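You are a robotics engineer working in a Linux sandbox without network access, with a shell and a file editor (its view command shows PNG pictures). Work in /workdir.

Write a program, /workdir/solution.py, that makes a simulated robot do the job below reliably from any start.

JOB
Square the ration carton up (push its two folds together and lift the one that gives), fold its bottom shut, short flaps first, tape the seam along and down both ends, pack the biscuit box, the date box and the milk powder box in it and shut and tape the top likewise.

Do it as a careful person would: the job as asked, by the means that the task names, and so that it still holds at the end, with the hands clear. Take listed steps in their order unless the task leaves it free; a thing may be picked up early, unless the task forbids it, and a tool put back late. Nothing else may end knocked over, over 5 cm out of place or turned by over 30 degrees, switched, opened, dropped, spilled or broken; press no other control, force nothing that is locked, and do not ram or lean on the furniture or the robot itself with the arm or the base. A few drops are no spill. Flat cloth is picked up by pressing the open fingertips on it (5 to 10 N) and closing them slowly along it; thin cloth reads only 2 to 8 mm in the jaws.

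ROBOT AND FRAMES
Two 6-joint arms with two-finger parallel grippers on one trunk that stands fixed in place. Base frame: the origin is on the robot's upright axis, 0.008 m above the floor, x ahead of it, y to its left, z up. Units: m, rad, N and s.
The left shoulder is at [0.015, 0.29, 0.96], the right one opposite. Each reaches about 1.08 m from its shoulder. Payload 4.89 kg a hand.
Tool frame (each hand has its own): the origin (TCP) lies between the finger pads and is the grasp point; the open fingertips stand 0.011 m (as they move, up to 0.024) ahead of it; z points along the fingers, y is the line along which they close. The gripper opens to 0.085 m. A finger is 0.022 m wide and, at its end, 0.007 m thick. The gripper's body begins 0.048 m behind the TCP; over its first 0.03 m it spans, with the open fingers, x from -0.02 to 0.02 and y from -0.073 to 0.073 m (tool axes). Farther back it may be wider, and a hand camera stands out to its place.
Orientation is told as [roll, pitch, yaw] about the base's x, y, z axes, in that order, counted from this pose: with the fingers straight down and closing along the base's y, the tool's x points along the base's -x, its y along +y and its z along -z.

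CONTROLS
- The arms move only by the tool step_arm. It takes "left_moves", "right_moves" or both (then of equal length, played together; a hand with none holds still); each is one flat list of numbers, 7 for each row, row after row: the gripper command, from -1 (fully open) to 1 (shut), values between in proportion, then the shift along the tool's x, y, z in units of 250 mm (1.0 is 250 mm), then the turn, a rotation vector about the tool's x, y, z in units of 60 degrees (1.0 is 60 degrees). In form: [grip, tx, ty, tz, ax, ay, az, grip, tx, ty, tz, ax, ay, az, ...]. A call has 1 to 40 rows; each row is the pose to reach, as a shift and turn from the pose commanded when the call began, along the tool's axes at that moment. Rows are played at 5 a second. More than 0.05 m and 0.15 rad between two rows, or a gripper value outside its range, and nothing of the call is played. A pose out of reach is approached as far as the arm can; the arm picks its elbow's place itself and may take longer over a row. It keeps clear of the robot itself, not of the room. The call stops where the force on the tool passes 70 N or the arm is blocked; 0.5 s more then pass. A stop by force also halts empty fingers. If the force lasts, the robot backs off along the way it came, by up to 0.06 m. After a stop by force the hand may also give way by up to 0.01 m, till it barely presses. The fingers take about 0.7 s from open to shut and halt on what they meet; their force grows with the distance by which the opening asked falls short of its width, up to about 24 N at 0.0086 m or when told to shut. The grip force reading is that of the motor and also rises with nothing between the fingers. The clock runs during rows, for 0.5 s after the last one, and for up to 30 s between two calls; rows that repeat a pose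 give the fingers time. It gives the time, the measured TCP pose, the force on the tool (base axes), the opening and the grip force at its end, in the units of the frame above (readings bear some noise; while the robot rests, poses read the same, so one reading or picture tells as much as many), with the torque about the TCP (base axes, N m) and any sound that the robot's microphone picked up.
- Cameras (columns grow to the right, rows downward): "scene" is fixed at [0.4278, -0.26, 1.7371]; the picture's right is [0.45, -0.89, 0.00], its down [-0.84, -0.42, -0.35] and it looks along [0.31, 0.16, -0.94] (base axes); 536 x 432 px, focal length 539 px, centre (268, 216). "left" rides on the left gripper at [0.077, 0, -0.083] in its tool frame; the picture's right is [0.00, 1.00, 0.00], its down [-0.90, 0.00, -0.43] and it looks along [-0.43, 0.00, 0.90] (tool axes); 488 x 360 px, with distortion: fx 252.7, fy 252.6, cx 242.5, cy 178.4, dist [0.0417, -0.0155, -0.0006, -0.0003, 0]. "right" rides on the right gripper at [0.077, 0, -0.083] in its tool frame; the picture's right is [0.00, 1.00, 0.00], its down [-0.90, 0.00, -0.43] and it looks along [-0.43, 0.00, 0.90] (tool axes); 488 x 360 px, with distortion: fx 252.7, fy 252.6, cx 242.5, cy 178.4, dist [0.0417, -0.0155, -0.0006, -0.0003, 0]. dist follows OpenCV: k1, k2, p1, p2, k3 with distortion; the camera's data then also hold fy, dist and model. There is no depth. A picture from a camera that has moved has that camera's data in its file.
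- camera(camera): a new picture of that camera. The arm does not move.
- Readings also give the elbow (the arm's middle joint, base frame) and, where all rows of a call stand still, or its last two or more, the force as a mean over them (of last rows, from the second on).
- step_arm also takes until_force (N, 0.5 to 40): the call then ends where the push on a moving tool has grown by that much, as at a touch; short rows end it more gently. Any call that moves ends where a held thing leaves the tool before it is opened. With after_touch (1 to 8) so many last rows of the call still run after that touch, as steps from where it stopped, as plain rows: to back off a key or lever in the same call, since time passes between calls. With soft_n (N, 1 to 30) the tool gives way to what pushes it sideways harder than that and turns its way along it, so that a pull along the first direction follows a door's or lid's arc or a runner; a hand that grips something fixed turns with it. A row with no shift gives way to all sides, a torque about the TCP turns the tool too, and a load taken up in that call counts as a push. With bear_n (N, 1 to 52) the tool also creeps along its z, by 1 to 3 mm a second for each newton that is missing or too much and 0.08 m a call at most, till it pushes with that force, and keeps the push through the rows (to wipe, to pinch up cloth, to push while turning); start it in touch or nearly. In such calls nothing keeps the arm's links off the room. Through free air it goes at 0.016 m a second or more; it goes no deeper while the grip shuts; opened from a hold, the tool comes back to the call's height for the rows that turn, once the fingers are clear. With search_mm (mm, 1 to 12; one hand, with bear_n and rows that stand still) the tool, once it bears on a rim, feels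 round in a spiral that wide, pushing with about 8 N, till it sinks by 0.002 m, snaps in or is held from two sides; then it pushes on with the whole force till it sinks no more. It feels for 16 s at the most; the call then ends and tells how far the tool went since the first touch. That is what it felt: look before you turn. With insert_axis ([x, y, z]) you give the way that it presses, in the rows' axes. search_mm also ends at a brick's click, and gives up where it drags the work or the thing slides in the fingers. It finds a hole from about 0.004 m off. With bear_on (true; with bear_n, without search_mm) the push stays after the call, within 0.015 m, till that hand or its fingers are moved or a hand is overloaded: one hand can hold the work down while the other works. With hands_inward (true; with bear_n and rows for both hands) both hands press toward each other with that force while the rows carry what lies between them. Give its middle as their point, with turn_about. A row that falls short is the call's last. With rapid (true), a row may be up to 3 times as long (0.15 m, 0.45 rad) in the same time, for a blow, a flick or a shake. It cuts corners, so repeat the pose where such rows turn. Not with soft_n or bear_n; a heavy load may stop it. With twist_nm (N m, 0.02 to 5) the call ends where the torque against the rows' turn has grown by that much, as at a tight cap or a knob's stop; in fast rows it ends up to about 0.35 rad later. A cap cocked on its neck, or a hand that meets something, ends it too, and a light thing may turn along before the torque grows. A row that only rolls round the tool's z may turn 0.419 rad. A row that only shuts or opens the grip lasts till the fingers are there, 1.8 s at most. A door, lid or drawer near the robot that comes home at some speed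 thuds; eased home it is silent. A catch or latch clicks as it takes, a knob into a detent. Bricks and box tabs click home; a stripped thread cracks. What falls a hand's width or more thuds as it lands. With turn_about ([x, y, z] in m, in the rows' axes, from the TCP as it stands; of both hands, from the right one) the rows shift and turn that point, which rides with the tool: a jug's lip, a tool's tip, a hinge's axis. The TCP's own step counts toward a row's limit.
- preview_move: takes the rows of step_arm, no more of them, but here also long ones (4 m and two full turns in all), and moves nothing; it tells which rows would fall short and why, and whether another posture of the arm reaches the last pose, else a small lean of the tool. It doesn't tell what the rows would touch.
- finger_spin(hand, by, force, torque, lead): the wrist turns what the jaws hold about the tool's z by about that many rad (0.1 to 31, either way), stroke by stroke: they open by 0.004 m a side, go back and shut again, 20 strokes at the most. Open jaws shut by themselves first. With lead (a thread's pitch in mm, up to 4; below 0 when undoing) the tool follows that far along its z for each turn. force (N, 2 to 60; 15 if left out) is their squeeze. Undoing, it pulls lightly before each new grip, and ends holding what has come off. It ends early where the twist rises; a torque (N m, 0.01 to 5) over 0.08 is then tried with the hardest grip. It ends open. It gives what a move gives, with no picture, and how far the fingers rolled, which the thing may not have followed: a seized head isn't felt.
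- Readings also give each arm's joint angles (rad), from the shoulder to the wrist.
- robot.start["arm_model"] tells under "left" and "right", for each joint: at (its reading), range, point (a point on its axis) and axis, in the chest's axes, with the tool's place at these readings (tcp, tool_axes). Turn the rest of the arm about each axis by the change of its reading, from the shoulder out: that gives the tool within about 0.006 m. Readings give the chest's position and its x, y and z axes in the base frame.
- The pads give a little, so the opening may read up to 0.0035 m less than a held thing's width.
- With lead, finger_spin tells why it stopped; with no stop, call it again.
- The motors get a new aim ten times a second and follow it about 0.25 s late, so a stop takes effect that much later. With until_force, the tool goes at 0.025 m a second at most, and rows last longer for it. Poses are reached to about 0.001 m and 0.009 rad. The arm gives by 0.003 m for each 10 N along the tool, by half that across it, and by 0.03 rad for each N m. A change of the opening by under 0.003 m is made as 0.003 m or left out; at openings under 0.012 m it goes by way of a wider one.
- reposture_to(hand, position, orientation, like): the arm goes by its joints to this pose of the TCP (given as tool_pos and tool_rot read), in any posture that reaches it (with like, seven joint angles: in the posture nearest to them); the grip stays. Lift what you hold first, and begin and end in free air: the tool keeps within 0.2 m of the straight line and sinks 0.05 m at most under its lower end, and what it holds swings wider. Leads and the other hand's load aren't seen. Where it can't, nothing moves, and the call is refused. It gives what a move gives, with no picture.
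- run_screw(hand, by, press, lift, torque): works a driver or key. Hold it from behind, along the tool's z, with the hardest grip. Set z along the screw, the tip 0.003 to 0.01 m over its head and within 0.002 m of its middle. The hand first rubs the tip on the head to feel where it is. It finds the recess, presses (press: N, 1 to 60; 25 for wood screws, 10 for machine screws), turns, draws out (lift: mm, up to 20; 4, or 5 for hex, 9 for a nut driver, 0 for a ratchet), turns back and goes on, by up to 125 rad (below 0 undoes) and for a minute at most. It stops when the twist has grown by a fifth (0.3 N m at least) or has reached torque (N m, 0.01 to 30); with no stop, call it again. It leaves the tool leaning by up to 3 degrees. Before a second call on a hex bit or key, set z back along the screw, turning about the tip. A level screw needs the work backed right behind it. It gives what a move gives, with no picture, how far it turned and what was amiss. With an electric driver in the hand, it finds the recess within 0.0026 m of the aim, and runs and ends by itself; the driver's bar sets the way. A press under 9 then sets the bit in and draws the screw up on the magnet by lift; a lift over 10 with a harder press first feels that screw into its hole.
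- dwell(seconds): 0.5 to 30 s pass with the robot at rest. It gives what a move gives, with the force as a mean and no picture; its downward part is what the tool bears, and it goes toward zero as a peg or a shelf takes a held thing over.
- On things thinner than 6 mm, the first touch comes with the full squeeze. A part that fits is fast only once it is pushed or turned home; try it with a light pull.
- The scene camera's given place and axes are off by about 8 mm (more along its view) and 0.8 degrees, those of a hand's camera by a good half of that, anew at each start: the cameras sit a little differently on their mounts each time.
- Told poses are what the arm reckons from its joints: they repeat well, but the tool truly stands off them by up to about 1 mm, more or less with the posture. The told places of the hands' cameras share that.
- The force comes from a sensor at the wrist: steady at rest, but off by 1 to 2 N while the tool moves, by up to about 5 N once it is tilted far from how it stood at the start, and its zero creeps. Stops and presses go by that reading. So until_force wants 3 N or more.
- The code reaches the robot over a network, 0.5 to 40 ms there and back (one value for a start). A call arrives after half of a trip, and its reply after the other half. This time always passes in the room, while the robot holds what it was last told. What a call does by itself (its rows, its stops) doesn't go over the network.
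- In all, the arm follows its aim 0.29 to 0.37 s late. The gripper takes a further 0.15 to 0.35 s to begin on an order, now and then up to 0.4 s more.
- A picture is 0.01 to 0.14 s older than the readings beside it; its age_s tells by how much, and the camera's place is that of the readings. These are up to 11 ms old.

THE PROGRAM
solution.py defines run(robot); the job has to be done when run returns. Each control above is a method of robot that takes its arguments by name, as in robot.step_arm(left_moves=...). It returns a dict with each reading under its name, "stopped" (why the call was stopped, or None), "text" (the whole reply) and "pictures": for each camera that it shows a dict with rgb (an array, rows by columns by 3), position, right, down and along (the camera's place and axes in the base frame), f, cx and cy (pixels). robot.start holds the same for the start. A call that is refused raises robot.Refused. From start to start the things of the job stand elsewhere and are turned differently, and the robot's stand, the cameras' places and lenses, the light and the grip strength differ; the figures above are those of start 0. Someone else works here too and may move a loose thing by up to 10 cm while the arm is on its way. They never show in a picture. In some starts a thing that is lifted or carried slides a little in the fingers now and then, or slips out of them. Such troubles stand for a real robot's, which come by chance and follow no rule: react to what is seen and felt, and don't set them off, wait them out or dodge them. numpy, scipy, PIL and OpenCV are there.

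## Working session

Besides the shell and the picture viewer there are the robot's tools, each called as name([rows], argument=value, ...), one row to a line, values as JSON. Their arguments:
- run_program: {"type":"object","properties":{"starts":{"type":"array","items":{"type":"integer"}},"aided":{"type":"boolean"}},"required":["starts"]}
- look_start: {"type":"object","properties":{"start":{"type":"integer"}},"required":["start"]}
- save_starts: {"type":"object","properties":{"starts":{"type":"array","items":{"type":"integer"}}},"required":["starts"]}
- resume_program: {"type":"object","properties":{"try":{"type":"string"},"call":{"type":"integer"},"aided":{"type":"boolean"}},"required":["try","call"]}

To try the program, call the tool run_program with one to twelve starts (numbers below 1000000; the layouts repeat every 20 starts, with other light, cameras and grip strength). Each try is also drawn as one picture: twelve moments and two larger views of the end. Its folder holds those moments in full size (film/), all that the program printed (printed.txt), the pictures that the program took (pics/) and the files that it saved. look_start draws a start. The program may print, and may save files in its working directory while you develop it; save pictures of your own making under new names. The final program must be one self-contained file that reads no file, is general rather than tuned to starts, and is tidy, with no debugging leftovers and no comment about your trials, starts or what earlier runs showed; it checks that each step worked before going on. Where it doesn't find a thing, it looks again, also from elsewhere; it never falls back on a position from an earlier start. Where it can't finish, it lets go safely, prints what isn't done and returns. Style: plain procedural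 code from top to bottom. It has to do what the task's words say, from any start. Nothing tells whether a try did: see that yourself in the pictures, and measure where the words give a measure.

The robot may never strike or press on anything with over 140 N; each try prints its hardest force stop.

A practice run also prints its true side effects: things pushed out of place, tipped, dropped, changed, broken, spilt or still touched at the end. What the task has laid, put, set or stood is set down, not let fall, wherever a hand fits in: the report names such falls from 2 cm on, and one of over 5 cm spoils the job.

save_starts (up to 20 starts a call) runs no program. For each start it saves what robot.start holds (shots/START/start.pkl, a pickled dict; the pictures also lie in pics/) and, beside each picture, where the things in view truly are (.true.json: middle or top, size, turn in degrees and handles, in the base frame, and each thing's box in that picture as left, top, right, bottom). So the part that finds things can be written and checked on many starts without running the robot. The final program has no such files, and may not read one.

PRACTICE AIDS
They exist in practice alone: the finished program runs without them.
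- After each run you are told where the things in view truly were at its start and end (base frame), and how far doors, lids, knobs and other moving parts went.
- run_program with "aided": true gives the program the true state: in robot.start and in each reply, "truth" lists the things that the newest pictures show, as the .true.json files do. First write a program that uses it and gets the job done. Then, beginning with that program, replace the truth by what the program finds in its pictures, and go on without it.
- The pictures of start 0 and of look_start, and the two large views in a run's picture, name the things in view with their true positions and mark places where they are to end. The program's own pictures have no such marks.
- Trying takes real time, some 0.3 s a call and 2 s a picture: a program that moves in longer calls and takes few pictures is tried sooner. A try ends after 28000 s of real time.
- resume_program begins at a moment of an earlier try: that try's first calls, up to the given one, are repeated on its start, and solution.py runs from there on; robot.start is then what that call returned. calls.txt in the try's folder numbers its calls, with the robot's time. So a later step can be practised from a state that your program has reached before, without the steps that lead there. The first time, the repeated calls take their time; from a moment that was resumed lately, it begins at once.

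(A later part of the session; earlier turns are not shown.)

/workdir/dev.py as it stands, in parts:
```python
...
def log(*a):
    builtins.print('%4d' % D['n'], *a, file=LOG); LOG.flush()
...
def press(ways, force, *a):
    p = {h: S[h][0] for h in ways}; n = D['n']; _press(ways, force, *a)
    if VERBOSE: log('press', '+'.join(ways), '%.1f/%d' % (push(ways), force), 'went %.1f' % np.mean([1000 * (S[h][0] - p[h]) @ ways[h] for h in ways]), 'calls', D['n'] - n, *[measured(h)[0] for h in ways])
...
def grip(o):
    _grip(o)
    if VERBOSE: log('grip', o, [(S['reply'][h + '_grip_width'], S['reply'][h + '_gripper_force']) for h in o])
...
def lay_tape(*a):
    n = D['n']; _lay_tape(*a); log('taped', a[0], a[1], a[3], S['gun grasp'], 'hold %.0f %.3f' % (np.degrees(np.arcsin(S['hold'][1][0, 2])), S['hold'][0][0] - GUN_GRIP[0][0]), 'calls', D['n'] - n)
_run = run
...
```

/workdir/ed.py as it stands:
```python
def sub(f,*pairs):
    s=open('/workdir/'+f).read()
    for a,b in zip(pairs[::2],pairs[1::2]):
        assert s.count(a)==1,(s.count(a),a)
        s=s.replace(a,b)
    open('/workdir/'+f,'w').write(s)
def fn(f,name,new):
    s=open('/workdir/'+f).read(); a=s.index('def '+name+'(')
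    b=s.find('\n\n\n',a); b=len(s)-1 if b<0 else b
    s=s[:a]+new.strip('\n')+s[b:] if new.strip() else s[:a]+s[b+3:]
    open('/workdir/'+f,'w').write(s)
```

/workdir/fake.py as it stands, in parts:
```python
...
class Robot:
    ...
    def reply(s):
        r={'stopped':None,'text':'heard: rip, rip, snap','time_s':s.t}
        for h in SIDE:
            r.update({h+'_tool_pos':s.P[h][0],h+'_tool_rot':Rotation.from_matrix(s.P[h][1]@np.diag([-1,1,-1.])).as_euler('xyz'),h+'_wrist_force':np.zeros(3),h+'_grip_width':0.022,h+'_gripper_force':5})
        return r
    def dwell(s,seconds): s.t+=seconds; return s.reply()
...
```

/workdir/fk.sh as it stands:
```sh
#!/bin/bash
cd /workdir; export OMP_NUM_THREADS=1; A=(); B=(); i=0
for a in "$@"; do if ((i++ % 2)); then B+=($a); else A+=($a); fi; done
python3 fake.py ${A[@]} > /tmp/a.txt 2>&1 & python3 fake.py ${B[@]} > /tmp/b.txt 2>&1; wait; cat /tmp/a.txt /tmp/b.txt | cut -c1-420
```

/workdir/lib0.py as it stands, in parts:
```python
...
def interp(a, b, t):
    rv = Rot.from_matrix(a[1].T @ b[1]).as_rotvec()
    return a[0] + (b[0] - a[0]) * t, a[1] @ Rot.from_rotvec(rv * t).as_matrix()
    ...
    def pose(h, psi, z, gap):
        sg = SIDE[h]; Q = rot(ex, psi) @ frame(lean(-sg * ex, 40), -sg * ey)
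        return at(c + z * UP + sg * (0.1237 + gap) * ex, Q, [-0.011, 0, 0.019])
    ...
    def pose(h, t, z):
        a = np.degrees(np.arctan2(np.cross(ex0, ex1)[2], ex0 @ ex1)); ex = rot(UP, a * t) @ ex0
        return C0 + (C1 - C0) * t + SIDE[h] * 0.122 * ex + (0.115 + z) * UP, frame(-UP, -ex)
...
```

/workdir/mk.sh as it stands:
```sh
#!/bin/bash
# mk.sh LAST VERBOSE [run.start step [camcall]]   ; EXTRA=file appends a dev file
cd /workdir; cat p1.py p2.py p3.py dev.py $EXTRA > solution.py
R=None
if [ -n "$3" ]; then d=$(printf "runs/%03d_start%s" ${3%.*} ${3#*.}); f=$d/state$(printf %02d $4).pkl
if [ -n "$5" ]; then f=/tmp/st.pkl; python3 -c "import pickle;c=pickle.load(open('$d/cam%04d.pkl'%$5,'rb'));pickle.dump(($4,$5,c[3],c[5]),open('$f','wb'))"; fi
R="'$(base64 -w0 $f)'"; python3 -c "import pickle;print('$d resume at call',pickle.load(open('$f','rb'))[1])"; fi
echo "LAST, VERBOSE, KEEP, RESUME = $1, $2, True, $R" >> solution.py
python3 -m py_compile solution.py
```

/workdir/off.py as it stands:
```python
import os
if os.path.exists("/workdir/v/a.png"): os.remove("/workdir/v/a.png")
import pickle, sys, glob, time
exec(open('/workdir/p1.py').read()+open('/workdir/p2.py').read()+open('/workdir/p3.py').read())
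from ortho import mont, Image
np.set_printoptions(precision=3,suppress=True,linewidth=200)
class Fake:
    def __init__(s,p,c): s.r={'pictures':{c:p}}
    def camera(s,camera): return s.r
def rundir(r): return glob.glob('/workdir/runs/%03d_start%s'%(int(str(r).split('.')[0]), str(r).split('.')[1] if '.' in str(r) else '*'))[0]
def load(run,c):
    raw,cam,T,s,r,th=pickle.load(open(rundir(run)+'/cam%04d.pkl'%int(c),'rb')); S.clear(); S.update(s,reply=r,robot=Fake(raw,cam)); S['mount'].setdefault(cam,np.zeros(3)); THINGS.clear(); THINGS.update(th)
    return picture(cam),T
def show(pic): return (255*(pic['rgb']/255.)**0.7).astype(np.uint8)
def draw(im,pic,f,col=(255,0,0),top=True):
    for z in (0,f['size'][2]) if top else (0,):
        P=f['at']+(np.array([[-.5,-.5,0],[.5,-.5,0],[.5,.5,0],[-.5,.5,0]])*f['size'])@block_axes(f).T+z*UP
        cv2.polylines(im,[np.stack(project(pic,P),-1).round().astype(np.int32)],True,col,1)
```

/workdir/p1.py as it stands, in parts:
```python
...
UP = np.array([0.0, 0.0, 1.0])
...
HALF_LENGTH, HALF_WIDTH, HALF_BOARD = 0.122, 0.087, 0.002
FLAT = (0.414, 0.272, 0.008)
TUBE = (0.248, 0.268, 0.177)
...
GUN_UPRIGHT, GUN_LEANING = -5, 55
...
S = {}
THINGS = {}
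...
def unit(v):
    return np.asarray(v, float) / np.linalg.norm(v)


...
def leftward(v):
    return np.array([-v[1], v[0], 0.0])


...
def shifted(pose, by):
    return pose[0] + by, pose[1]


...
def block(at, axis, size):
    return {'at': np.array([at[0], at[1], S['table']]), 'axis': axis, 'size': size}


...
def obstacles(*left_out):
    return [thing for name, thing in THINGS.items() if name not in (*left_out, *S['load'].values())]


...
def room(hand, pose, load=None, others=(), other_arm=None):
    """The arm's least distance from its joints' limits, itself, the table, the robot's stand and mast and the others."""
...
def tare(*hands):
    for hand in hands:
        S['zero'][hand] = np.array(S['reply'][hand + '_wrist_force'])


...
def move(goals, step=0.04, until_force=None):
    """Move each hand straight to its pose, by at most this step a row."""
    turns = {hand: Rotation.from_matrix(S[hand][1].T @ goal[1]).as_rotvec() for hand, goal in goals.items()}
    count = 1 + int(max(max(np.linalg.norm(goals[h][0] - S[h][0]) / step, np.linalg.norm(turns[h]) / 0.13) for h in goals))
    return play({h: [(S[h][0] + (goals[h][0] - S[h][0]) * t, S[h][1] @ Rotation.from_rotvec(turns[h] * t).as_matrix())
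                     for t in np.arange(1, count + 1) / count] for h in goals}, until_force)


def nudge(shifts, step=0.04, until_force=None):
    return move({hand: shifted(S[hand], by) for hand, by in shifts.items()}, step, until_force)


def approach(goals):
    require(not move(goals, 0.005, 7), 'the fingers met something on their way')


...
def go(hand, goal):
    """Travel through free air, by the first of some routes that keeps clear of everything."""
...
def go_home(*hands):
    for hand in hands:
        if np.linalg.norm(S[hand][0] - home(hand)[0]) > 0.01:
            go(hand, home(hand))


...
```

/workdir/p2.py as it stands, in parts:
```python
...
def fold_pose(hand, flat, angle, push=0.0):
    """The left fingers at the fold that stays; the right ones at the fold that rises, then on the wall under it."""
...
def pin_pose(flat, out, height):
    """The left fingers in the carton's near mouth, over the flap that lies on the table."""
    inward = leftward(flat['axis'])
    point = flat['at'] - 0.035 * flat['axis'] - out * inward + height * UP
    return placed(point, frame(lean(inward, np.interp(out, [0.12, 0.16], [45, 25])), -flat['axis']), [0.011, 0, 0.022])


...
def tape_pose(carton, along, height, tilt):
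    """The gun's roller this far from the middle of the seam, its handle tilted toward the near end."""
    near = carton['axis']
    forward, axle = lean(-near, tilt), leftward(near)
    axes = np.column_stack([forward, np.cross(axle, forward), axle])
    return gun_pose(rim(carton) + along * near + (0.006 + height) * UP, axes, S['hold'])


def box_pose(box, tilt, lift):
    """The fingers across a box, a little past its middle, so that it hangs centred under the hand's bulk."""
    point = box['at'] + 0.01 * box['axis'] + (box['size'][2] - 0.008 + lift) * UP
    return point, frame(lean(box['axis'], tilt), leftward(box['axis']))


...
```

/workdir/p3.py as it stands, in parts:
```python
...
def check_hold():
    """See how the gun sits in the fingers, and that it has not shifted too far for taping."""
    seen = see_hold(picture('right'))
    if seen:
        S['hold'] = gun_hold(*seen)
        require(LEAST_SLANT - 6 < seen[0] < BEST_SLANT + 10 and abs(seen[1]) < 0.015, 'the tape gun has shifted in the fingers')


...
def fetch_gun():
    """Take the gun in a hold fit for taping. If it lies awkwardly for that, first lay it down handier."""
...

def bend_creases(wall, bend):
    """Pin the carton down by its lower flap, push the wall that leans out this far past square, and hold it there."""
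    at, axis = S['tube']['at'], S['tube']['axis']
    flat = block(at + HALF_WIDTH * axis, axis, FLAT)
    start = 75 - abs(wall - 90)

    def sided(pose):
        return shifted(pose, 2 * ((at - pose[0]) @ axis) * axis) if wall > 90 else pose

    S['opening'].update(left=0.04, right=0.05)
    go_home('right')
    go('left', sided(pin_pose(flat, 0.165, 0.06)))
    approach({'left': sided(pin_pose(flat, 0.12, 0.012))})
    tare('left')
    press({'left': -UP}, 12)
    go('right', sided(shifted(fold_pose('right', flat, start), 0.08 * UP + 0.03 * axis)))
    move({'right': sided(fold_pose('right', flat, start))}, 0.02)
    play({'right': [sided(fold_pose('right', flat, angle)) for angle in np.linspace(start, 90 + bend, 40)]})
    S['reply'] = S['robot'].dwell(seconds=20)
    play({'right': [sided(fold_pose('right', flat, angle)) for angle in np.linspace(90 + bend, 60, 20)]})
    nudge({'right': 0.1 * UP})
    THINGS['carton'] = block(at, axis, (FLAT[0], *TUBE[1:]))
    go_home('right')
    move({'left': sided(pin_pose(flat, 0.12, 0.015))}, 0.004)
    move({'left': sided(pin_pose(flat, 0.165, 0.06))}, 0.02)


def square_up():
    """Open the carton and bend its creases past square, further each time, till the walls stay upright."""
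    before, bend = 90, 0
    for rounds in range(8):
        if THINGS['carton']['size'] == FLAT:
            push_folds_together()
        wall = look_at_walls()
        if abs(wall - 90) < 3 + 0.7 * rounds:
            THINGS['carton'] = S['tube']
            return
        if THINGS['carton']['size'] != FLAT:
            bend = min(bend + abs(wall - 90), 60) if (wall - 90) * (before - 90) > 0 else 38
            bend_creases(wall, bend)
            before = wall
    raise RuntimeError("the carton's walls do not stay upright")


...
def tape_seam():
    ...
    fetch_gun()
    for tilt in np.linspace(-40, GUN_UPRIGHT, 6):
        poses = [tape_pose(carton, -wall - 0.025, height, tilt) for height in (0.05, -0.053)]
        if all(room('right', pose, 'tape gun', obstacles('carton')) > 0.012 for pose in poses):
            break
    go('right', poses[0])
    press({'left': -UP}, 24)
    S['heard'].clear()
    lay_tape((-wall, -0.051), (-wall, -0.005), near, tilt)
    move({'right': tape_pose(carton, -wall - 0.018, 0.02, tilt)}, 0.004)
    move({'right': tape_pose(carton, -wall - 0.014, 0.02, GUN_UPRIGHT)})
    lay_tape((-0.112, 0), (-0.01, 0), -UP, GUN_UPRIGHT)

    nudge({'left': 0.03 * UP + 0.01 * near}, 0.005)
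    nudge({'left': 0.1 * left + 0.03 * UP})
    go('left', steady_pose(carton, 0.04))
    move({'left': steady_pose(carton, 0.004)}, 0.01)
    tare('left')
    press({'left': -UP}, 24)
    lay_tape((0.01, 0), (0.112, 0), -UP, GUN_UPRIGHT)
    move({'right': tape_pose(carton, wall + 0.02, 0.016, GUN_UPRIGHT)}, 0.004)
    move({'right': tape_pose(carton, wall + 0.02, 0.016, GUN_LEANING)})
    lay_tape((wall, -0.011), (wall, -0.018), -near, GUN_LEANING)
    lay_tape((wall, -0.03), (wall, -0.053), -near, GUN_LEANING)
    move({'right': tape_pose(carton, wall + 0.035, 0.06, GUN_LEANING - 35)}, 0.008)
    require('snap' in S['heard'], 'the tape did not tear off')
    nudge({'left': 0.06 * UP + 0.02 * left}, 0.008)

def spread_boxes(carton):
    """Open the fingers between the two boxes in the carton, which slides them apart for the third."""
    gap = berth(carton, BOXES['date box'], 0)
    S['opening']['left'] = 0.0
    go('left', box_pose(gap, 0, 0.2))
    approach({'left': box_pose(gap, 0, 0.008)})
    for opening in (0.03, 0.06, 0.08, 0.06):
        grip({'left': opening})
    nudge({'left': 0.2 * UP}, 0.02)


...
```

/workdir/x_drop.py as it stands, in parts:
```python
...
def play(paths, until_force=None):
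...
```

```bash
cd /workdir && sed -n 1446p solution.py; awk '$1>=36 && $1<=66' runs/064_start43/log.txt | cut -c1-170; awk '$1>=405 && $1<=485' runs/064_start43/log.txt | cut -c1-170
```

```text
    lay_tape((wall, -0.011), (wall, -0.018), -near, GUN_LEANING)
  36 see carton [ 0.544 -0.261]  -82 h0.008 fit 0.74  
  36 site [ 0.584 -0.181] -82 off 0.089 margin 0.022
  36 site [0.53 0.01] 160 off 0.020 margin 0.025
  36 === step 6 square_up t=92
  38 see carton [ 0.545 -0.262]  -82 h0.008 fit 0.74  
  41 see milk powder box [0.632 0.176]  -164 h0.040 fit 0.83  tilt None
  43 see milk powder box [0.631 0.176]  18 h0.040 fit 0.83  tilt None
  46 grip {'left': np.float64(0.048999999999999995)} [(0.0491, 0.0)]
  47 grip {'left': np.float64(0.04599999999999999)} [(0.0464, 0.1)]
  48 grip {'left': np.float64(0.04299999999999999)} [(0.0432, 0.0)]
  49 grip {'left': np.float64(0.03999999999999999)} [(0.0404, 0.0)]
  50 grip {'left': np.float64(0.036999999999999984)} [(0.0372, 0.1)]
  50 PRINT Trying again, since the fingers missed the milk powder box [('park_box', 1052), ('pick_box', 1016)] [[-0.6, 0.8, -0.5], [0.4, 0.1, -0.4]]
  52 grip {'left': 0.049199999999999994} [(0.0491, 0.1)]
  57 see milk powder box [0.715 0.204]  16 h0.040 fit 0.84  tilt None
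  59 see milk powder box [0.717 0.203]  17 h0.040 fit 0.83  tilt None
  61 see milk powder box [0.715 0.203]  16 h0.040 fit 0.83  tilt None
  64 grip {'left': np.float64(0.048999999999999995)} [(0.0512, 9.5)]
 410 see carton [0.535 0.044]  160 h0.247 fit 0.45  
 410 see carton [0.526 0.022]  160 h0.187 fit 0.72  
 410 === step 13 bring_to_site t=975
 412 see carton [0.526 0.022]  160 h0.187 fit 0.73  
 412 === step 14 pack t=976
 416 see carton [0.528 0.023]  161 h0.187 fit 0.73  
 417 see biscuit box None  tilt None
 419 see biscuit box [0.33  0.141]  -106 h0.036 fit 0.83  tilt None
 421 see biscuit box [0.331 0.142]  -105 h0.036 fit 0.84  tilt None
 424 grip {'left': np.float64(0.047)} [(0.0488, 7.6)]
 430 grip {'left': np.float64(0.059)} [(0.0595, 0.0)]
 431 === step 15 pack t=1025
 434 see carton [0.529 0.021]  160 h0.187 fit 0.74  
 435 see date box None  tilt None
 437 see date box [0.505 0.238]  -120 h0.032 fit 0.83  tilt None
 439 see date box [0.506 0.239]  60 h0.032 fit 0.80  tilt None
 442 grip {'left': np.float64(0.051)} [(0.0536, 10.7)]
 448 grip {'left': np.float64(0.063)} [(0.0632, 0.0)]
 449 === step 16 pack t=1069
 451 see carton [0.527 0.022]  162 h0.187 fit 0.75  
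 452 see milk powder box None  tilt None
 454 PRINT Trying again, since the fingers met something on their way [('pack', 1473), ('spread_boxes', 1458), ('approach', 306), ('require', 231)] [[-0.5, -1.4, 0.0], [0
 456 grip {'left': 0.012} [(0.0116, 0.0)]
 463 see carton [0.526 0.024]  160 h0.187 fit 0.74  
 464 see milk powder box None  tilt None
 468 grip {'left': 0.03} [(0.03, 0.2)]
 469 grip {'left': 0.06} [(0.0601, 0.1)]
 470 grip {'left': 0.08} [(0.08, 0.0)]
 471 grip {'left': 0.06} [(0.0601, 0.0)]
 475 see milk powder box [0.757 0.244]  18 h0.040 fit 0.83  tilt None
 477 see milk powder box [0.758 0.244]  17 h0.040 fit 0.82  tilt None
 480 grip {'left': np.float64(0.048999999999999995)} [(0.0512, 10.0)]
```

```bash
cd /workdir && awk '$1>=520 && $1<=770' runs/064_start44/log.txt | cut -c1-130 | grep -v "press right.*calls 0" | head -150
```

```text
 520 press left 22.2/24 went 6.5 calls 2 [0.458 0.014 0.872]
 520 === step 18 tape_seam t=1258
 522 see tape gun [ 0.472 -0.526] heel0 27 h0.058 fit 0.83  tilt None
 522 pick gun (0, 48, 0) heel 0
 524 see tape gun [ 0.47  -0.527] heel0 27 h0.058 fit 0.59  tilt None
 527 grip {'right': 0.0} [(0.0224, 27.5)]
 530 press left 22.1/24 went 0.0 calls 0 [0.457 0.013 0.872]
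 531 hold (44, 0.004)
 540    ['heard: rip'] [1.9, -2.1, -5.7]
 544    ['heard: snap, rip'] [3.3, -3.3, -4.7]
 544 press right 5.7/6 went 17.7 calls 12 [ 0.655 -0.141  0.978]
 545    ['heard: snap, rip'] [2.1, -2.6, -6.7]
 547 press right 5.8/6 went 1.4 calls 2 [ 0.654 -0.139  0.989]
 548    ['heard: rip'] [2.7, -3.1, -6.1]
 551 press right 5.9/6 went 1.5 calls 3 [ 0.653 -0.139  1.001]
 552    ['heard: rip'] [3.4, -3.0, -6.4]
 554 taped (-0.124, -0.051) (-0.124, -0.005) -12.0 (0, 48, 0) hold 44 0.004 calls 24
 557 hold (44, 0.004)
 562    ['heard: rip'] [-0.8, 0.3, 1.0]
 562 press right 6.0/6 went 10.0 calls 4 [ 0.624 -0.117  1.048]
 564    ['heard: rip'] [-0.1, -0.3, 2.0]
 566    ['heard: rip'] [-0.1, -0.7, 0.9]
 568    ['heard: rip'] [-0.6, -1.1, 1.9]
 570    ['heard: rip'] [-0.4, -0.3, 0.7]
 572    ['heard: rip'] [-0.4, -1.0, 2.2]
 573 taped (-0.112, 0) (-0.01, 0) -5 (0, 48, 0) hold 44 0.004 calls 17
 574 STOP stopped in row 5 (left hand): the held thing left the tool; the commanded pose is now the measured one
 582 press left 23.0/24 went 16.3 calls 4 [0.522 0.062 0.873]
 583 hold (43, 0.004)
 588    ['heard: rip'] [-1.7, -0.4, -1.2]
 589 press right 5.7/6 went 9.9 calls 5 [ 0.528 -0.043  1.048]
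 591 press right 6.8/6 went -0.7 calls 1 [ 0.519 -0.037  1.048]
 592    ['heard: rip'] [-0.6, -1.7, 0.3]
 595 press right 6.4/6 went 0.2 calls 2 [ 0.503 -0.025  1.048]
 596    ['heard: rip'] [-0.8, -0.7, 1.9]
 598    ['heard: rip'] [-0.7, -1.3, 0.4]
 599    ['heard: rip'] [-0.5, -0.4, 1.1]
 601    ['heard: rip'] [-0.2, -0.3, 1.7]
 603 taped (0.01, 0) (0.112, 0) -5 (0, 48, 0) hold 43 0.004 calls 21
 606 hold (42, 0.004)
 613 press right 5.6/6 went 9.8 calls 6 [0.281 0.146 0.976]
 616 hold (42, 0.004)
 622 press right 6.9/8 went 10.4 calls 5 [0.281 0.145 0.975]
 625 hold (42, 0.004)
 633 press right 9.9/10 went 13.3 calls 7 [0.282 0.144 0.976]
 635 press right 9.6/10 went 0.6 calls 1 [0.282 0.144 0.969]
 636 PRINT Trying again, since the tape does not take [('tape_seam', 1446), ('lay_tape', 1613), ('lay_tape', 1416)] [[-2.7, -5.1, 
 638    ['heard: snap'] [-0.7, 0.5, -5.0]
 641 grip {'right': 0.055} [(0.0547, 0.1)]
 645 see tape gun [ 0.504 -0.532] heel0 18 h0.058 fit 0.83  tilt None
 645 pick gun (0, 48, 0) heel 0
 647 see tape gun [ 0.504 -0.532] heel0 19 h0.058 fit 0.59  tilt None
 650 grip {'right': 0.0} [(0.0224, 27.8)]
 657 press left 24.1/24 went 8.3 calls 3 [0.522 0.062 0.873]
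 658 hold (43, 0.002)
 668    ['heard: rip'] [2.5, -3.0, -5.2]
 673 press right 5.8/6 went 18.5 calls 14 [ 0.655 -0.14   0.981]
 674    ['heard: rip'] [2.2, -3.0, -6.4]
 675 press right 6.0/6 went 0.6 calls 1 [ 0.654 -0.14   0.992]
 678 press right 5.9/6 went 1.0 calls 2 [ 0.654 -0.139  1.004]
 679    ['heard: rip'] [2.0, -2.8, -7.0]
 681 press right 5.4/6 went 1.1 calls 2 [ 0.653 -0.139  1.014]
 683 taped (-0.124, -0.051) (-0.124, -0.005) -12.0 (0, 48, 0) hold 43 0.002 calls 26
 686 hold (43, 0.004)
 691    ['heard: rip'] [-0.9, -0.8, 0.5]
 691 press right 6.2/6 went 7.8 calls 4 [ 0.625 -0.117  1.05 ]
 693    ['heard: rip'] [-0.8, -1.4, 1.4]
 695    ['heard: rip'] [-0.5, -0.7, 1.4]
 697    ['heard: rip'] [-0.6, -0.5, 2.7]
 701 press right 6.7/6 went -0.2 calls 4 [ 0.576 -0.08   1.05 ]
 703    ['heard: rip'] [-1.0, -0.3, 1.2]
 705    ['heard: rip'] [-0.4, -1.4, 1.8]
 706 taped (-0.112, 0) (-0.01, 0) -5 (0, 48, 0) hold 43 0.004 calls 21
 707 STOP stopped in row 5 (left hand): the held thing left the tool; the commanded pose is now the measured one
 715 press left 23.6/24 went 16.4 calls 4 [0.522 0.062 0.873]
 716 hold (43, 0.004)
 721    ['heard: rip'] [-1.0, -0.1, 1.9]
 722 press right 7.1/6 went 7.8 calls 5 [ 0.528 -0.043  1.05 ]
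 724    ['heard: rip'] [-0.2, -0.9, 1.3]
 726 press right 7.3/6 went -0.4 calls 1 [ 0.504 -0.024  1.05 ]
 727    ['heard: rip'] [-0.1, -0.4, 2.0]
 729 press right 7.0/6 went 0.2 calls 2 [ 0.495 -0.018  1.05 ]
 731    ['heard: rip'] [-0.4, -0.3, 0.8]
 732    ['heard: rip'] [0.0, -0.6, 0.9]
 734    ['heard: rip'] [-0.2, -0.4, 1.9]
 737 press right 6.4/6 went -0.0 calls 3 [0.454 0.013 1.05 ]
 739 taped (0.01, 0) (0.112, 0) -5 (0, 48, 0) hold 43 0.004 calls 24
 742 hold (42, 0.002)
 748    ['heard: rip'] [-5.8, 3.6, -5.6]
 750 press right 6.2/6 went 11.1 calls 7 [0.281 0.146 0.977]
 752 taped (0.124, -0.011) (0.124, -0.018) 55 (0, 48, 0) hold 42 0.002 calls 11
 753 hold (42, 0.002)
 759    ['heard: rip'] [-4.8, 4.2, -5.8]
 760 press right 6.6/6 went 11.3 calls 6 [0.281 0.146 0.958]
 761    ['heard: rip'] [-6.9, 5.5, -5.6]
 762    ['heard: snap, rip'] [-5.9, 4.7, -5.1]
 763 taped (0.124, -0.03) (0.124, -0.053) 55 (0, 48, 0) hold 42 0.002 calls 11
 764    ['heard: snap'] [-1.8, 1.0, -7.0]
 765 STOP stopped in row 4 (left hand): the held thing left the tool; the commanded pose is now the measured one
 766 === step 19 put_gun_back t=1618
 770 grip {'right': 0.055} [(0.0547, 0.1)]
```

```bash
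cd /workdir && cat st2.py; python3 st2.py 64; python3 -c "
import cv2,glob,numpy as np
im=[cv2.imread(f) for f in sorted(glob.glob('runs/064*/tape.png'))]
w=max(i.shape[1] for i in im)
cv2.imwrite('v/a.png',np.vstack([np.pad(i,((0,4),(0,w-i.shape[1]),(0,0))) for i in im]))"
```

```text
import glob,re,sys
for d in sorted(sum([glob.glob('runs/%s_*'%p) for p in sys.argv[1:]],[])):
    o=''
    for l in open(d+'/log.txt'):
        if 'heard' in l: o+='r'*l.count('rip')+'S\n              '*l.count('snap')
        elif ' taped ' in l: o+='|'
        elif 'does not take' in l: o+='X'
        elif re.match(r' *\d+ hold',l): o+='h'
        elif 'press right' in l and o and o[-1]!=' ': o+='.'
    print(d[5:].ljust(13),o.rstrip()[:400])
```

View /workdir/v/a.png

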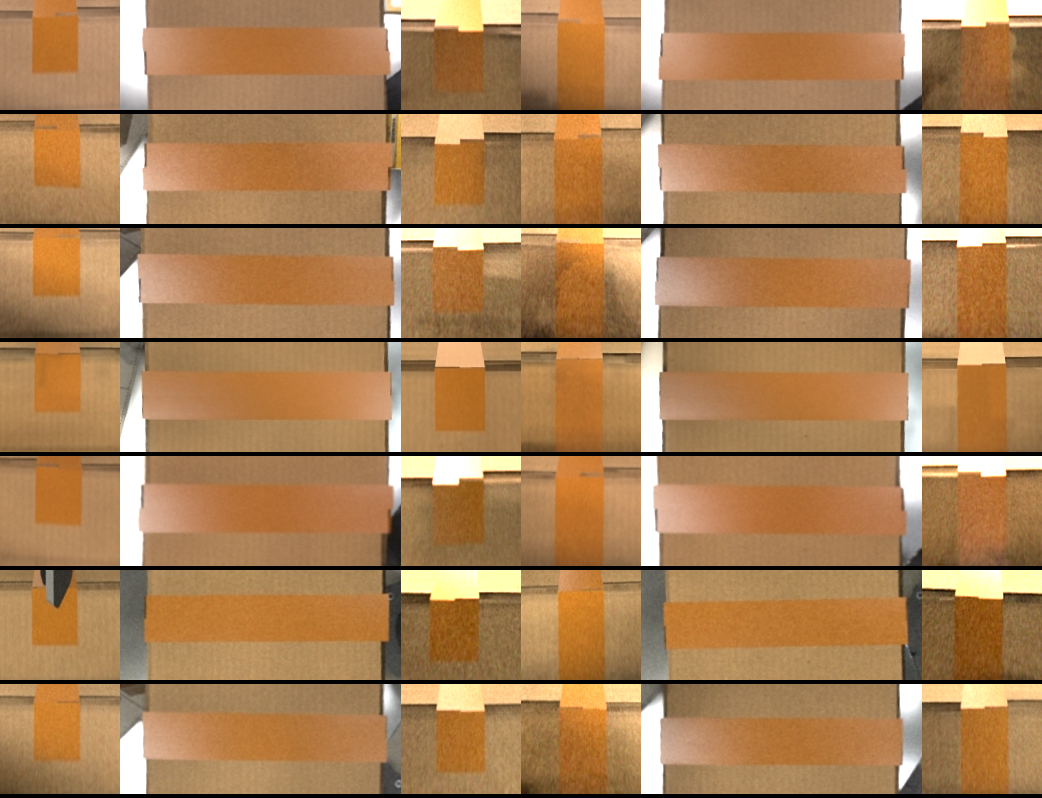

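```bash
cd /workdir && python3 st2.py 064; grep -h "taped (-0.124" runs/064*/log.txt | cut -c40-100
```

```text
064_start42   h.r.r..r.|hr..r..r..r..r..r.|hr..r..r..r..r..r.|hr..|hr.r..|S
              hrrS
              rS
              r..r.|hr..r..r.r..r..r..|hr.r..r..r..r..r..|hr..|hr.r.rS
              |S
064_start43   h.r.r.r..|hr..r..r..r..r..r.|hr..r..r..r..r..r.|hr.r.|h.r..hr.r..|S
              hr..r.r..|hr..r..r..r..r..r.|hr..r..r.r..r..r..|hr..|hr.r.rS
              |S
064_start44   h.r.r..r.|hr..r..r..r..r..r.|hr..r..r..r..r..r.|hr.r.|h.r..hr.r..|S
              hrrS
              rS
              r.r..|hr..r..r..r..r..r.|hr..r..r..r.r..r..|h..h..h..XS
              hr.r..r..|hr..r..r..r..r..r.|hr..r..r..r.r..r..|hr..|hr.r.rS
              |S
064_start45   hr..r..r.|hr..r..r..r..r..r.|hr..r..r..r..r..r.|rh.r.|h.r..hr.r..|S
              hr.r..r..|hr..r..r..r..r..r.|hr..r..r..r.r..r..|hr.r.|h.r.rS
              |S
064_start46   hr..r.r..|hr..r..r.r..r..r..|hr..r..r..r..r..r.|rh..|hr.r..|S
              hrrS
              rS
              r..r.|hr..r..r..r..r..r.|hr..r..r..r.r..r..|hr..|hr.r..|S
064_start51   hr..r.r..|hr..r..r..r..r..r.|hr..r..r..r..r..r.|hr.r.|h.r..hr.r..|S
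              hr.r..r..|hr..r..r..r..r..r.|hr..r..r..r..r..r.|hr.r.|h.r.rS
              |S
064_start53   hr..r..r.|hr..r..r..r..r..r.|hr..r..r..r..r..r.|hr..|hr.r..|S
              hrrS
              rS
              r.r..|hr..r..r..r..r.r..|hr.r..r..r..r..r..|hr..|hr.r.rS
              |S
064_start58   
.005) -40.0 (0, 48, 0) hold 47 0.006 calls 19
.005) -40.0 (0, 48, 0) hold 46 0.004 calls 17
.005) -33.0 (0, 48, 0) hold 47 0.004 calls 21
.005) -12.0 (0, 48, 0) hold 47 0.002 calls 20
.005) -40.0 (0, 48, 8) hold 43 0.004 calls 19
.005) -12.0 (0, 48, 0) hold 44 0.004 calls 24
.005) -12.0 (0, 48, 0) hold 43 0.002 calls 26
.005) -26.0 (0, 48, 0) hold 46 0.000 calls 24
.005) -5.0 (0, 48, 0) hold 46 0.002 calls 23
.005) -19.0 (0, 48, 0) hold 45 0.002 calls 22
.005) -33.0 (0, 48, 0) hold 45 0.004 calls 21
.005) -5.0 (0, 48, -8) hold 49 0.002 calls 23
.005) -12.0 (0, 48, 0) hold 48 0.000 calls 22
.005) -33.0 (0, 48, 0) hold 48 0.002 calls 21
.005) -5.0 (0, 48, 0) hold 48 0.002 calls 23
```

```bash
cd /workdir && cat > e.py <<'EOF'
from ed import *
fn('p3.py','bend_creases','''
def bend_creases(wall, bend):
    """Pin the carton down by its lower flap, push the wall that leans out this far past square, and hold it there."""
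    at, axis = S['tube']['at'], S['tube']['axis']
    flat = block(at + HALF_WIDTH * axis, axis, FLAT)
    start = 90 - abs(wall - 90)

    def sided(pose):
        return shifted(pose, 2 * ((at - pose[0]) @ axis) * axis) if wall > 90 else pose

    def on_wall(angle, gap=0.0):
        return sided(shifted(fold_pose('right', flat, angle, -gap), -np.interp(angle, [50, 90], [0.02, 0]) * UP))

    S['opening'].update(left=0.04, right=0.05)
    go_home('right')
    go('left', sided(pin_pose(flat, 0.165, 0.06)))
    approach({'left': sided(pin_pose(flat, 0.12, 0.012))})
    tare('left')
    press({'left': -UP}, 12)
    go('right', shifted(on_wall(start, 0.035), 0.08 * UP))
    approach({'right': on_wall(start, 0.03)})
    move({'right': on_wall(start)}, 0.008)
    play({'right': [on_wall(angle) for angle in np.linspace(start, 90 + bend, 40)]})
    S['reply'] = S['robot'].dwell(seconds=20)
    play({'right': [on_wall(angle) for angle in np.linspace(90 + bend, 60, 20)]})
    nudge({'right': 0.1 * UP})
    THINGS['carton'] = block(at, axis, (FLAT[0], *TUBE[1:]))
    go_home('right')
    move({'left': sided(pin_pose(flat, 0.12, 0.015))}, 0.004)
    move({'left': sided(pin_pose(flat, 0.165, 0.06))}, 0.02)
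''')
sub('p3.py',"min(bend + abs(wall - 90), 60)","min(bend + min(abs(wall - 90), 7), 60)")
EOF
python3 e.py
cat > x_snap.py <<'EOF'
def tape_seam():
    carton = THINGS['carton']
    near, left = carton['axis'], -leftward(carton['axis'])
    wall = HALF_LENGTH + HALF_BOARD
    fetch_gun()
    for tilt in np.linspace(-40, GUN_UPRIGHT, 6):
        poses = [tape_pose(carton, -wall - 0.025, height, tilt) for height in (0.05, -0.053)]
        if all(room('right', pose, 'tape gun', obstacles('carton')) > 0.012 for pose in poses):
            break
    go('right', poses[0])
    press({'left': -UP}, 24)
    check_hold()
    for side, h in ((0, -0.051), (0, -0.051), (-0.052, -0.051), (-0.052, -0.058), (-0.052, -0.07), (0, -0.07), (0, -0.046), (0, -0.04), (0, -0.025)):
        log('TRY', side, h)
        first = shifted(tape_pose(carton, -wall, h, tilt), side * left)
        move({'right': shifted(first, -0.02 * near)}, 0.008); tare('right')
        press({'right': near}, 6.5, 0.04)
        for _ in range(2):
            nudge({'right': 0.006 * UP}, 0.004); press({'right': near}, 6.5)
        log('AWAY')
        for _ in range(10): nudge({'right': -0.01 * near + 0.005 * UP}, 0.008)
    r = S['robot'].camera(camera='scene'); log([(t['name'], t.get('centre')) for t in r.get('truth', [])])
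    raise SystemExit
EOF
EXTRA=x_snap.py ./mk.sh 18 1 64.53 18
```

```text
runs/064_start53 resume at call 527
```

resume_program(try="runs/064_start53", call=527)

```text
start 53: the program ran to its end; ended at 1451 s after 233 calls; force stops 0; side effects: ration carton back top is still touched; ration carton front top is still touched; ration gun is still touched; picture: runs/065_start53/film.png
truly, at the start (base frame, m): ration carton middle [0.42, -0.162, 0.739], turned -102.0 degrees; biscuit box middle [0.428, 0.172, 0.755], turned -135.0 degrees; ration carton inside top [0.376, -0.152, 0.825], turned -102.0 degrees; date box middle [0.458, 0.03, 0.753], turned 146.0 degrees; milk powder box middle [0.609, 0.2, 0.757], turned 28.0 degrees; leaflet middle [0.72, -0.188, 0.869], turned -85.0 degrees; ration carton front top flap middle [0.512, -0.182, 0.739], turned to 0.0 degrees (shut 90.0, open 0.0); ration carton left top flap middle [0.515, -0.146, 0.745], turned to 0.0 degrees (shut 90.0, open 0.0); ration carton back top flap middle [0.476, -0.348, 0.748], turned to 0.0 degrees (shut 90.0, open 0.0); ration carton left wall middle [0.427, -0.127, 0.745], turned to 2.0 degrees (shut 90.0, open 0.0); ration carton back wall middle [0.384, -0.328, 0.748], turned to 178.0 degrees (shut 90.0, open 0.0); ration carton left bottom flap middle [0.34, -0.109, 0.745], turned to 0.0 degrees (shut 90.0, open 0.0); ration carton front bottom flap middle [0.328, -0.142, 0.739], turned to 0.0 degrees (shut 90.0, open 0.0); ration carton back bottom flap middle [0.293, -0.308, 0.748], turned to 0.0 degrees (shut 90.0, open 0.0)
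truly, at the end (base frame, m): ration carton middle [0.391, -0.079, 0.789], turned 140.0 degrees; biscuit box middle [0.5, -0.071, 0.762], turned -126.0 degrees; ration carton inside top [0.446, -0.013, 0.745], turned 140.0 degrees; date box middle [0.379, 0.031, 0.76], turned 45.0 degrees; milk powder box middle [0.441, -0.021, 0.76], turned -129.0 degrees; ration carton right top flap middle [0.385, 0.038, 0.836], turned to 90.0 degrees (shut 90.0, open 0.0); ration carton back top flap middle [0.473, 0.022, 0.84], turned to 90.3 degrees (shut 90.0, open 0.0); ration carton front top flap middle [0.418, -0.046, 0.84], turned to 90.3 degrees (shut 90.0, open 0.0); red tape gun middle [0.669, -0.195, 1.015], turned 140.0 degrees; ration carton right wall middle [0.352, 0.066, 0.789], turned to 89.5 degrees (shut 90.0, open 0.0); ration carton back wall middle [0.501, 0.055, 0.789], turned to 90.5 degrees (shut 90.0, open 0.0); ration carton left top flap middle [0.506, -0.063, 0.836], turned to 90.0 degrees (shut 90.0, open 0.0); ration carton left wall middle [0.539, -0.09, 0.789], turned to 89.5 degrees (shut 90.0, open 0.0); leaflet middle [0.725, -0.189, 0.869], turned -84.0 degrees
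truly, parts that move: ration carton front top flap turns from 90 (shut) to 0 (open) degrees: 0 at the start, -1.1 to 90.3 on the way, 90.3 at the end; ration carton left top flap turns from 90 (shut) to 0 (open) degrees: 0 at the start, 0 to 92.5 on the way, 90 at the end; ration carton back top flap turns from 90 (shut) to 0 (open) degrees: 0 at the start, 0 to 90.3 on the way, 90.3 at the end; ration carton left wall turns from 90 (shut) to 0 (open) degrees: 2 at the start, 2 to 130.3 on the way, 89.5 at the end; ration carton back wall turns from 90 (shut) to 0 (open) degrees: 178 at the start, 49.7 to 178 on the way, 90.5 at the end; ration carton left bottom flap turns from 90 (shut) to 0 (open) degrees: 0 at the start, -0.1 to 91.8 on the way, 89.7 at the end; ration carton front bottom flap turns from 90 (shut) to 0 (open) degrees: 0 at the start, 0 to 90.3 on the way, 90 at the end; ration carton back bottom flap turns from 90 (shut) to 0 (open) degrees: 0 at the start, 0 to 90.3 on the way, 90 at the end
```

```bash
cd /workdir; cut -c1-110 runs/065*/log.txt | grep -v "calls 0"
```

```text
 527 === step 18 tape_seam t=1188
 529 see tape gun [ 0.411 -0.662] heel0 22 h0.058 fit 0.84  tilt None
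 529 pick gun (0, 48, 0) heel 0
 531 see tape gun [ 0.412 -0.662] heel0 22 h0.058 fit 0.55  tilt None
 534 grip {'right': 0.0} [(0.0224, 42.5)]
 537 hold (48, 0.0)
 537 TRY 0 -0.051
 545    ['heard: rip'] [3.4, -3.1, -4.7]
 551 press right 6.1/6 went 16.8 calls 13 [ 0.582 -0.128  0.981]
 553    ['heard: rip'] [4.9, -4.0, -6.4]
 553 AWAY
 562    ['heard: snap'] [-0.5, -0.1, -5.5]
 563 TRY 0 -0.051
 571    ['heard: rip'] [3.9, -2.6, -5.8]
 575 press right 5.6/6 went 16.9 calls 11 [ 0.582 -0.127  0.981]
 577    ['heard: rip'] [3.5, -4.0, -6.2]
 578 press right 5.4/6 went 0.6 calls 1 [ 0.582 -0.127  0.993]
 578 AWAY
 587    ['heard: snap'] [-1.8, 0.1, -5.2]
 588 TRY -0.052 -0.051
 599 press right 5.7/6 went 14.6 calls 10 [ 0.55  -0.168  0.98 ]
 603 press right 5.9/6 went 1.3 calls 2 [ 0.549 -0.167  0.993]
 603 AWAY
 613 TRY -0.052 -0.058
 626 press right 5.9/6 went 14.8 calls 12 [ 0.55  -0.168  0.974]
 629 press right 5.9/6 went 0.5 calls 1 [ 0.55  -0.167  0.985]
 629 AWAY
 639 TRY -0.052 -0.07
 651 press right 5.4/6 went 14.7 calls 11 [ 0.549 -0.167  0.961]
 653 AWAY
 663 TRY 0 -0.07
 672    ['heard: rip'] [3.3, -2.6, -4.0]
 672 press right 5.5/6 went 12.5 calls 8 [ 0.584 -0.128  0.961]
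 673    ['heard: rip'] [2.5, -2.1, -5.5]
 676 press right 6.1/6 went 2.0 calls 3 [ 0.583 -0.127  0.966]
 677 AWAY
 686    ['heard: snap'] [-0.6, -0.1, -4.6]
 687 TRY 0 -0.046
 694    ['heard: rip'] [2.8, -1.9, -4.7]
 697 press right 5.6/6 went 14.4 calls 9 [ 0.584 -0.126  0.985]
 699    ['heard: rip'] [3.3, -3.4, -5.8]
 701 press right 5.8/6 went 0.9 calls 2 [ 0.583 -0.126  0.997]
 701 AWAY
 710    ['heard: snap'] [-0.2, 1.1, -5.4]
 711 TRY 0 -0.04
 718    ['heard: rip'] [3.6, -3.6, -4.9]
 721 press right 5.8/6 went 13.8 calls 9 [ 0.584 -0.126  0.99 ]
 722    ['heard: rip'] [3.6, -3.0, -5.4]
 724 press right 5.6/6 went 1.1 calls 2 [ 0.583 -0.126  0.996]
 725 AWAY
 734    ['heard: snap'] [-1.5, 0.0, -4.8]
 735 TRY 0 -0.025
 742    ['heard: rip'] [2.4, -2.8, -4.7]
 745 press right 5.7/6 went 14.6 calls 9 [ 0.583 -0.126  1.005]
 747    ['heard: rip'] [4.2, -3.5, -6.6]
 749 press right 5.5/6 went 0.8 calls 2 [ 0.583 -0.125  1.017]
 749 AWAY
 758    ['heard: snap'] [-0.1, 0.0, -5.4]
 760 []
```

```bash
cd /workdir; grep -c on_wall p3.py; sed -n '452,456p;465,468p' runs/064_start43/calls.txt | cut -c1-300; cat vp.py; python3 vp.py 1 64.43:452 64.43:455 64.43:464 64.43:43
```

```text
6
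452 1071.4 s camera
453 1073.6 s step_arm
454 1081.8 s step_arm
455 1081.8 s camera
456 1083.1 s step_arm
465 1100.1 s step_arm
466 1101.0 s step_arm
467 1109.4 s step_arm
468 1110.9 s step_arm
# vp.py scale run:call ... : raw pictures
from off import *
ims=[Image.fromarray(show(load(*c.split(':'))[0])) for c in sys.argv[2:]]
mont(ims,'v/a.png',min(len(ims),3),float(sys.argv[1]),sys.argv[2:])
```

View /workdir/v/a.png

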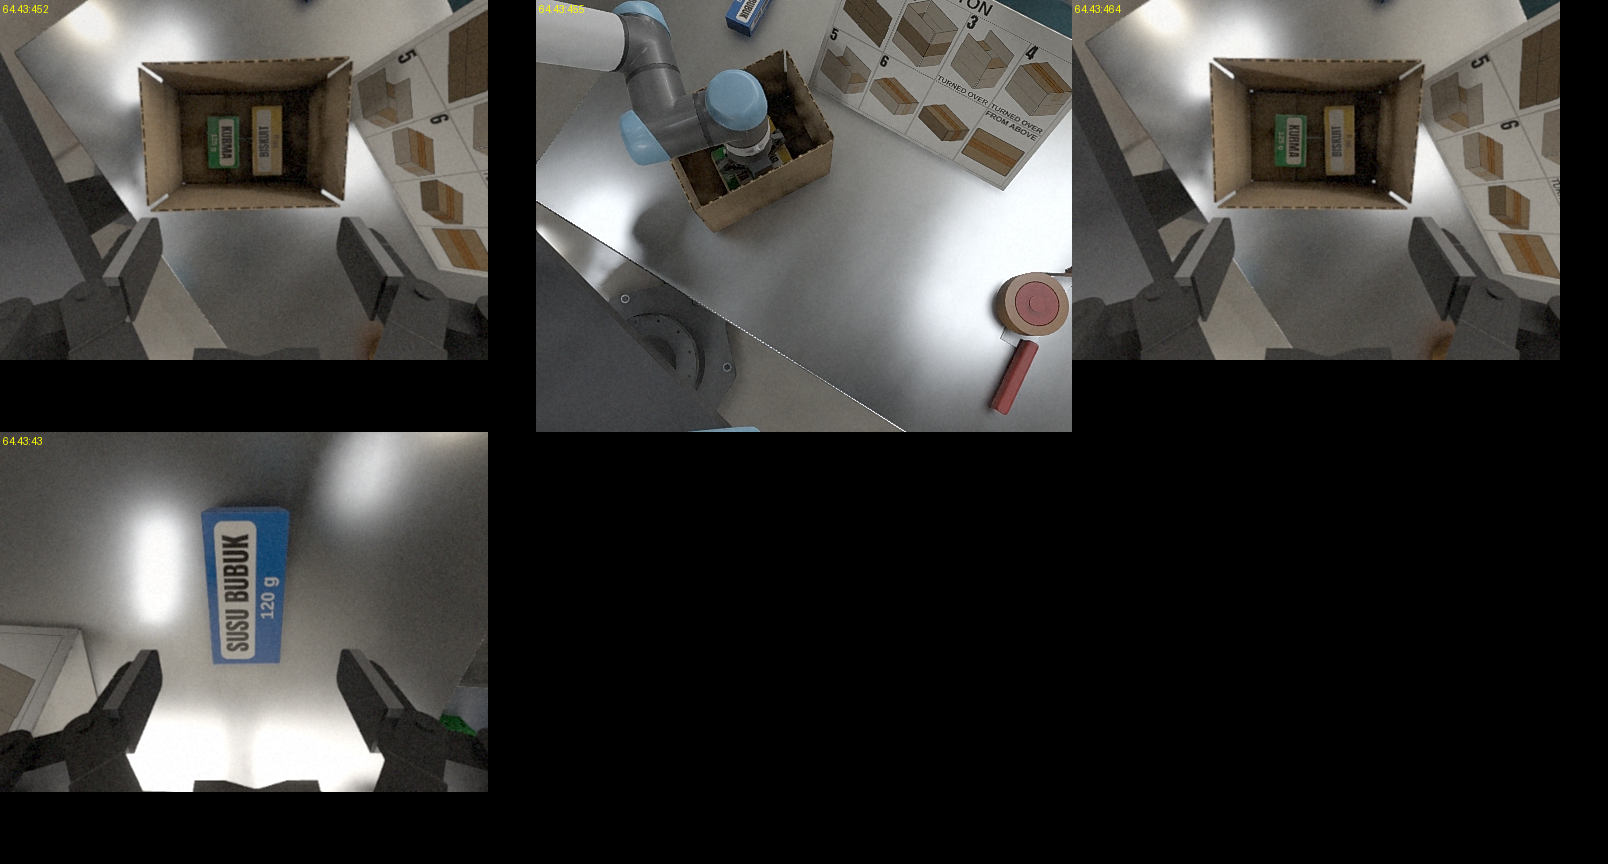

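```bash
cd /workdir && cat > e.py <<'EOF'
from ed import *
fn('p3.py','lay_tape','''
def roll_gun(start, end, way, tilt, force):
    """Press the gun's roller on the carton, roll it from one place to the other and lift it off."""
    check_hold()
    first, last = (tape_pose(THINGS['carton'], *place, tilt) for place in (start, end))
    count = 1 + int(np.linalg.norm(end - start) / 0.011)
    move({'right': shifted(first, -0.02 * way)}, 0.008)
    tare('right')
    press({'right': way}, force, 0.04)
    for _ in range(count):
        nudge({'right': (last[0] - first[0]) / count}, 0.004)
        press({'right': way}, force)
    move({'right': shifted(last, -0.02 * way)}, 0.004)


def lay_tape(way, tilt, *strokes):
    """Tape one face. Every 2 cm of tape is heard leaving the roll; if some is missing, roll again, harder and further."""
    span = np.subtract(strokes[-1][1], strokes[0][0])
    for force, further in ((6.5, 0), (8, 0.003), (10, 0.006)):
        for start, end in strokes:
            roll_gun(start - further * unit(span), end + further * unit(span), way, tilt, force)
        if S['heard'].pop('rip', 0) > round(np.linalg.norm(span) / 0.02):
            return
    raise RuntimeError('the tape does not take')
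''')
sub('p3.py',"lay_tape((-wall, -0.051), (-wall, -0.005), near, tilt)","lay_tape(near, tilt, [(-wall, -0.047), (-wall, -0.005)])",
"lay_tape((-0.112, 0), (-0.01, 0), -UP, GUN_UPRIGHT)","lay_tape(-UP, GUN_UPRIGHT, [(-0.112, 0), (-0.01, 0)])",
"lay_tape((0.01, 0), (0.112, 0), -UP, GUN_UPRIGHT)","lay_tape(-UP, GUN_UPRIGHT, [(0.01, 0), (0.112, 0)])",
"""    lay_tape((wall, -0.011), (wall, -0.018), -near, GUN_LEANING)
    lay_tape((wall, -0.03), (wall, -0.053), -near, GUN_LEANING)
""","""    lay_tape(-near, GUN_LEANING, [(wall, -0.011), (wall, -0.015)], [(wall, -0.03), (wall, -0.047)])
""",
"""    approach({'left': box_pose(gap, 0, 0.008)})
    for opening in (0.03, 0.06, 0.08, 0.06):
        grip({'left': opening})
""","""    approach({'left': box_pose(gap, 0, 0.014)})
    for opening in (0.03, 0.06, 0.08):
        S['opening']['left'] = opening
        nudge({'left': -0.002 * UP}, 0.0005)
    grip({'left': 0.06})
""")
sub('dev.py',"log('taped', a[0], a[1], a[3], S['gun grasp']","log('taped', a[2:], a[1], S['gun grasp']")
EOF
python3 e.py; sed -i "s/'heard: rip, rip, snap'/'heard: rip, rip, snap'/" fake.py; ./fk.sh 0 4 5 11 13 18 2 7; ./mk.sh 99 1
```

```text
0 {s: [ 0.69 -0.09] -78 m0.025, c: [0.53 0.01] 160 m0.026, parks: 3, gun: [(0, 48, 0)@0.00, (0, 48, 0)@0.00]} t=1215 cpu=12
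5 {s: [ 0.51 -0.14] -86 m0.026, c: [ 0.51 -0.  ] 156 m0.019, parks: 2, gun: [(0, 40, 4)@0.00, (0, 40, 4)@0.00]} t=1071 cpu=24 
      back leftsquare_up (-0.197, 'square_up:1276/look_at_walls:1226/go:385') 
      leaflet (0.001, 'tip_carton:1320/tip_over:1301') 
      back rightput_gun_back (-0.192, 'put_gun_back:1147/set_gun_down:1125/go:385')
   go right [ 0.42 -0.55  1.2 ] [0.529 0.362 0.981] [-0.704 -0.301  1.676  1.375  1.571 -0.704] None 0.08500000000000002 -1.0 [True, True, True]
   !! no clear way for the right hand [('square_up', 1282), ('bend_creases', 1257), ('go', 71), ('go', 384), ('require', 50), ('require', 231)]
13 {s: [0.47 0.06] -102 m0.019, c: [ 0.45 -0.01] 140 m0.008, parks: 3} t=389 cpu=31 
      back leftsquare_up (-0.221, 'square_up:1282/bend_creases:1253/go:385') 
      reach left (-0.052, 'square_up:1282/bend_creases:1254') 
      stand (0.002, 'square_up:1282/bend_creases:1256')
2 {s: [ 0.69 -0.08] -79 m0.025, c: [0.55 0.03] 160 m0.026, parks: 3, gun: [(0, 48, 0)@0.00, (0, 48, 0)@0.00]} t=1222 cpu=10
4 {s: [ 0.51 -0.13] -85 m0.024, c: [ 0.5  -0.01] 142 m0.023, parks: 3, gun: [(0, 48, 8)@0.00, (0, 48, 8)@0.00]} t=1108 cpu=24 
      back leftsquare_up (-0.201, 'square_up:1282/bend_creases:1253/go:385')
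11 {s: [ 0.71 -0.2 ] -93 m0.020, c: [ 0.68 -0.11] 170 m0.014, parks: 2, gun: [(0, 48, -8)@0.00, (0, 48, -8)@0.00]} t=1123 cpu=35
18 {s: [ 0.49 -0.08] -90 m0.027, c: [0.53 0.01] 160 m0.026, parks: 2, gun: [(0, 32, -8)@0.00, (0, 48, 0)@0.08, (0, 48, 0)@0.07, (0, 32, -8)@0.07]} t=1152 cpu=10 
      back leftsquare_up (-0.201, 'square_up:1276/look_at_walls:1226/go:385')
7 {s: [ 0.5  -0.14] -93 m0.028, c: [0.53 0.01] 160 m0.026, parks: 2, gun: [(0, 20, 0)@0.00, (0, 48, 0)@0.14, (0, 48, 0)@0.11, (0, 20, 0)@0.11]} t=1147 cpu=12 
      back leftsquare_up (-0.194, 'square_up:1276/look_at_walls:1226/go:385') 
      back rightput_gun_back (-0.192, 'put_gun_back:1147/set_gun_down:1125/go:385') 
      stand (-0.005, 'put_gun_back:1147/set_gun_down:1126')
```

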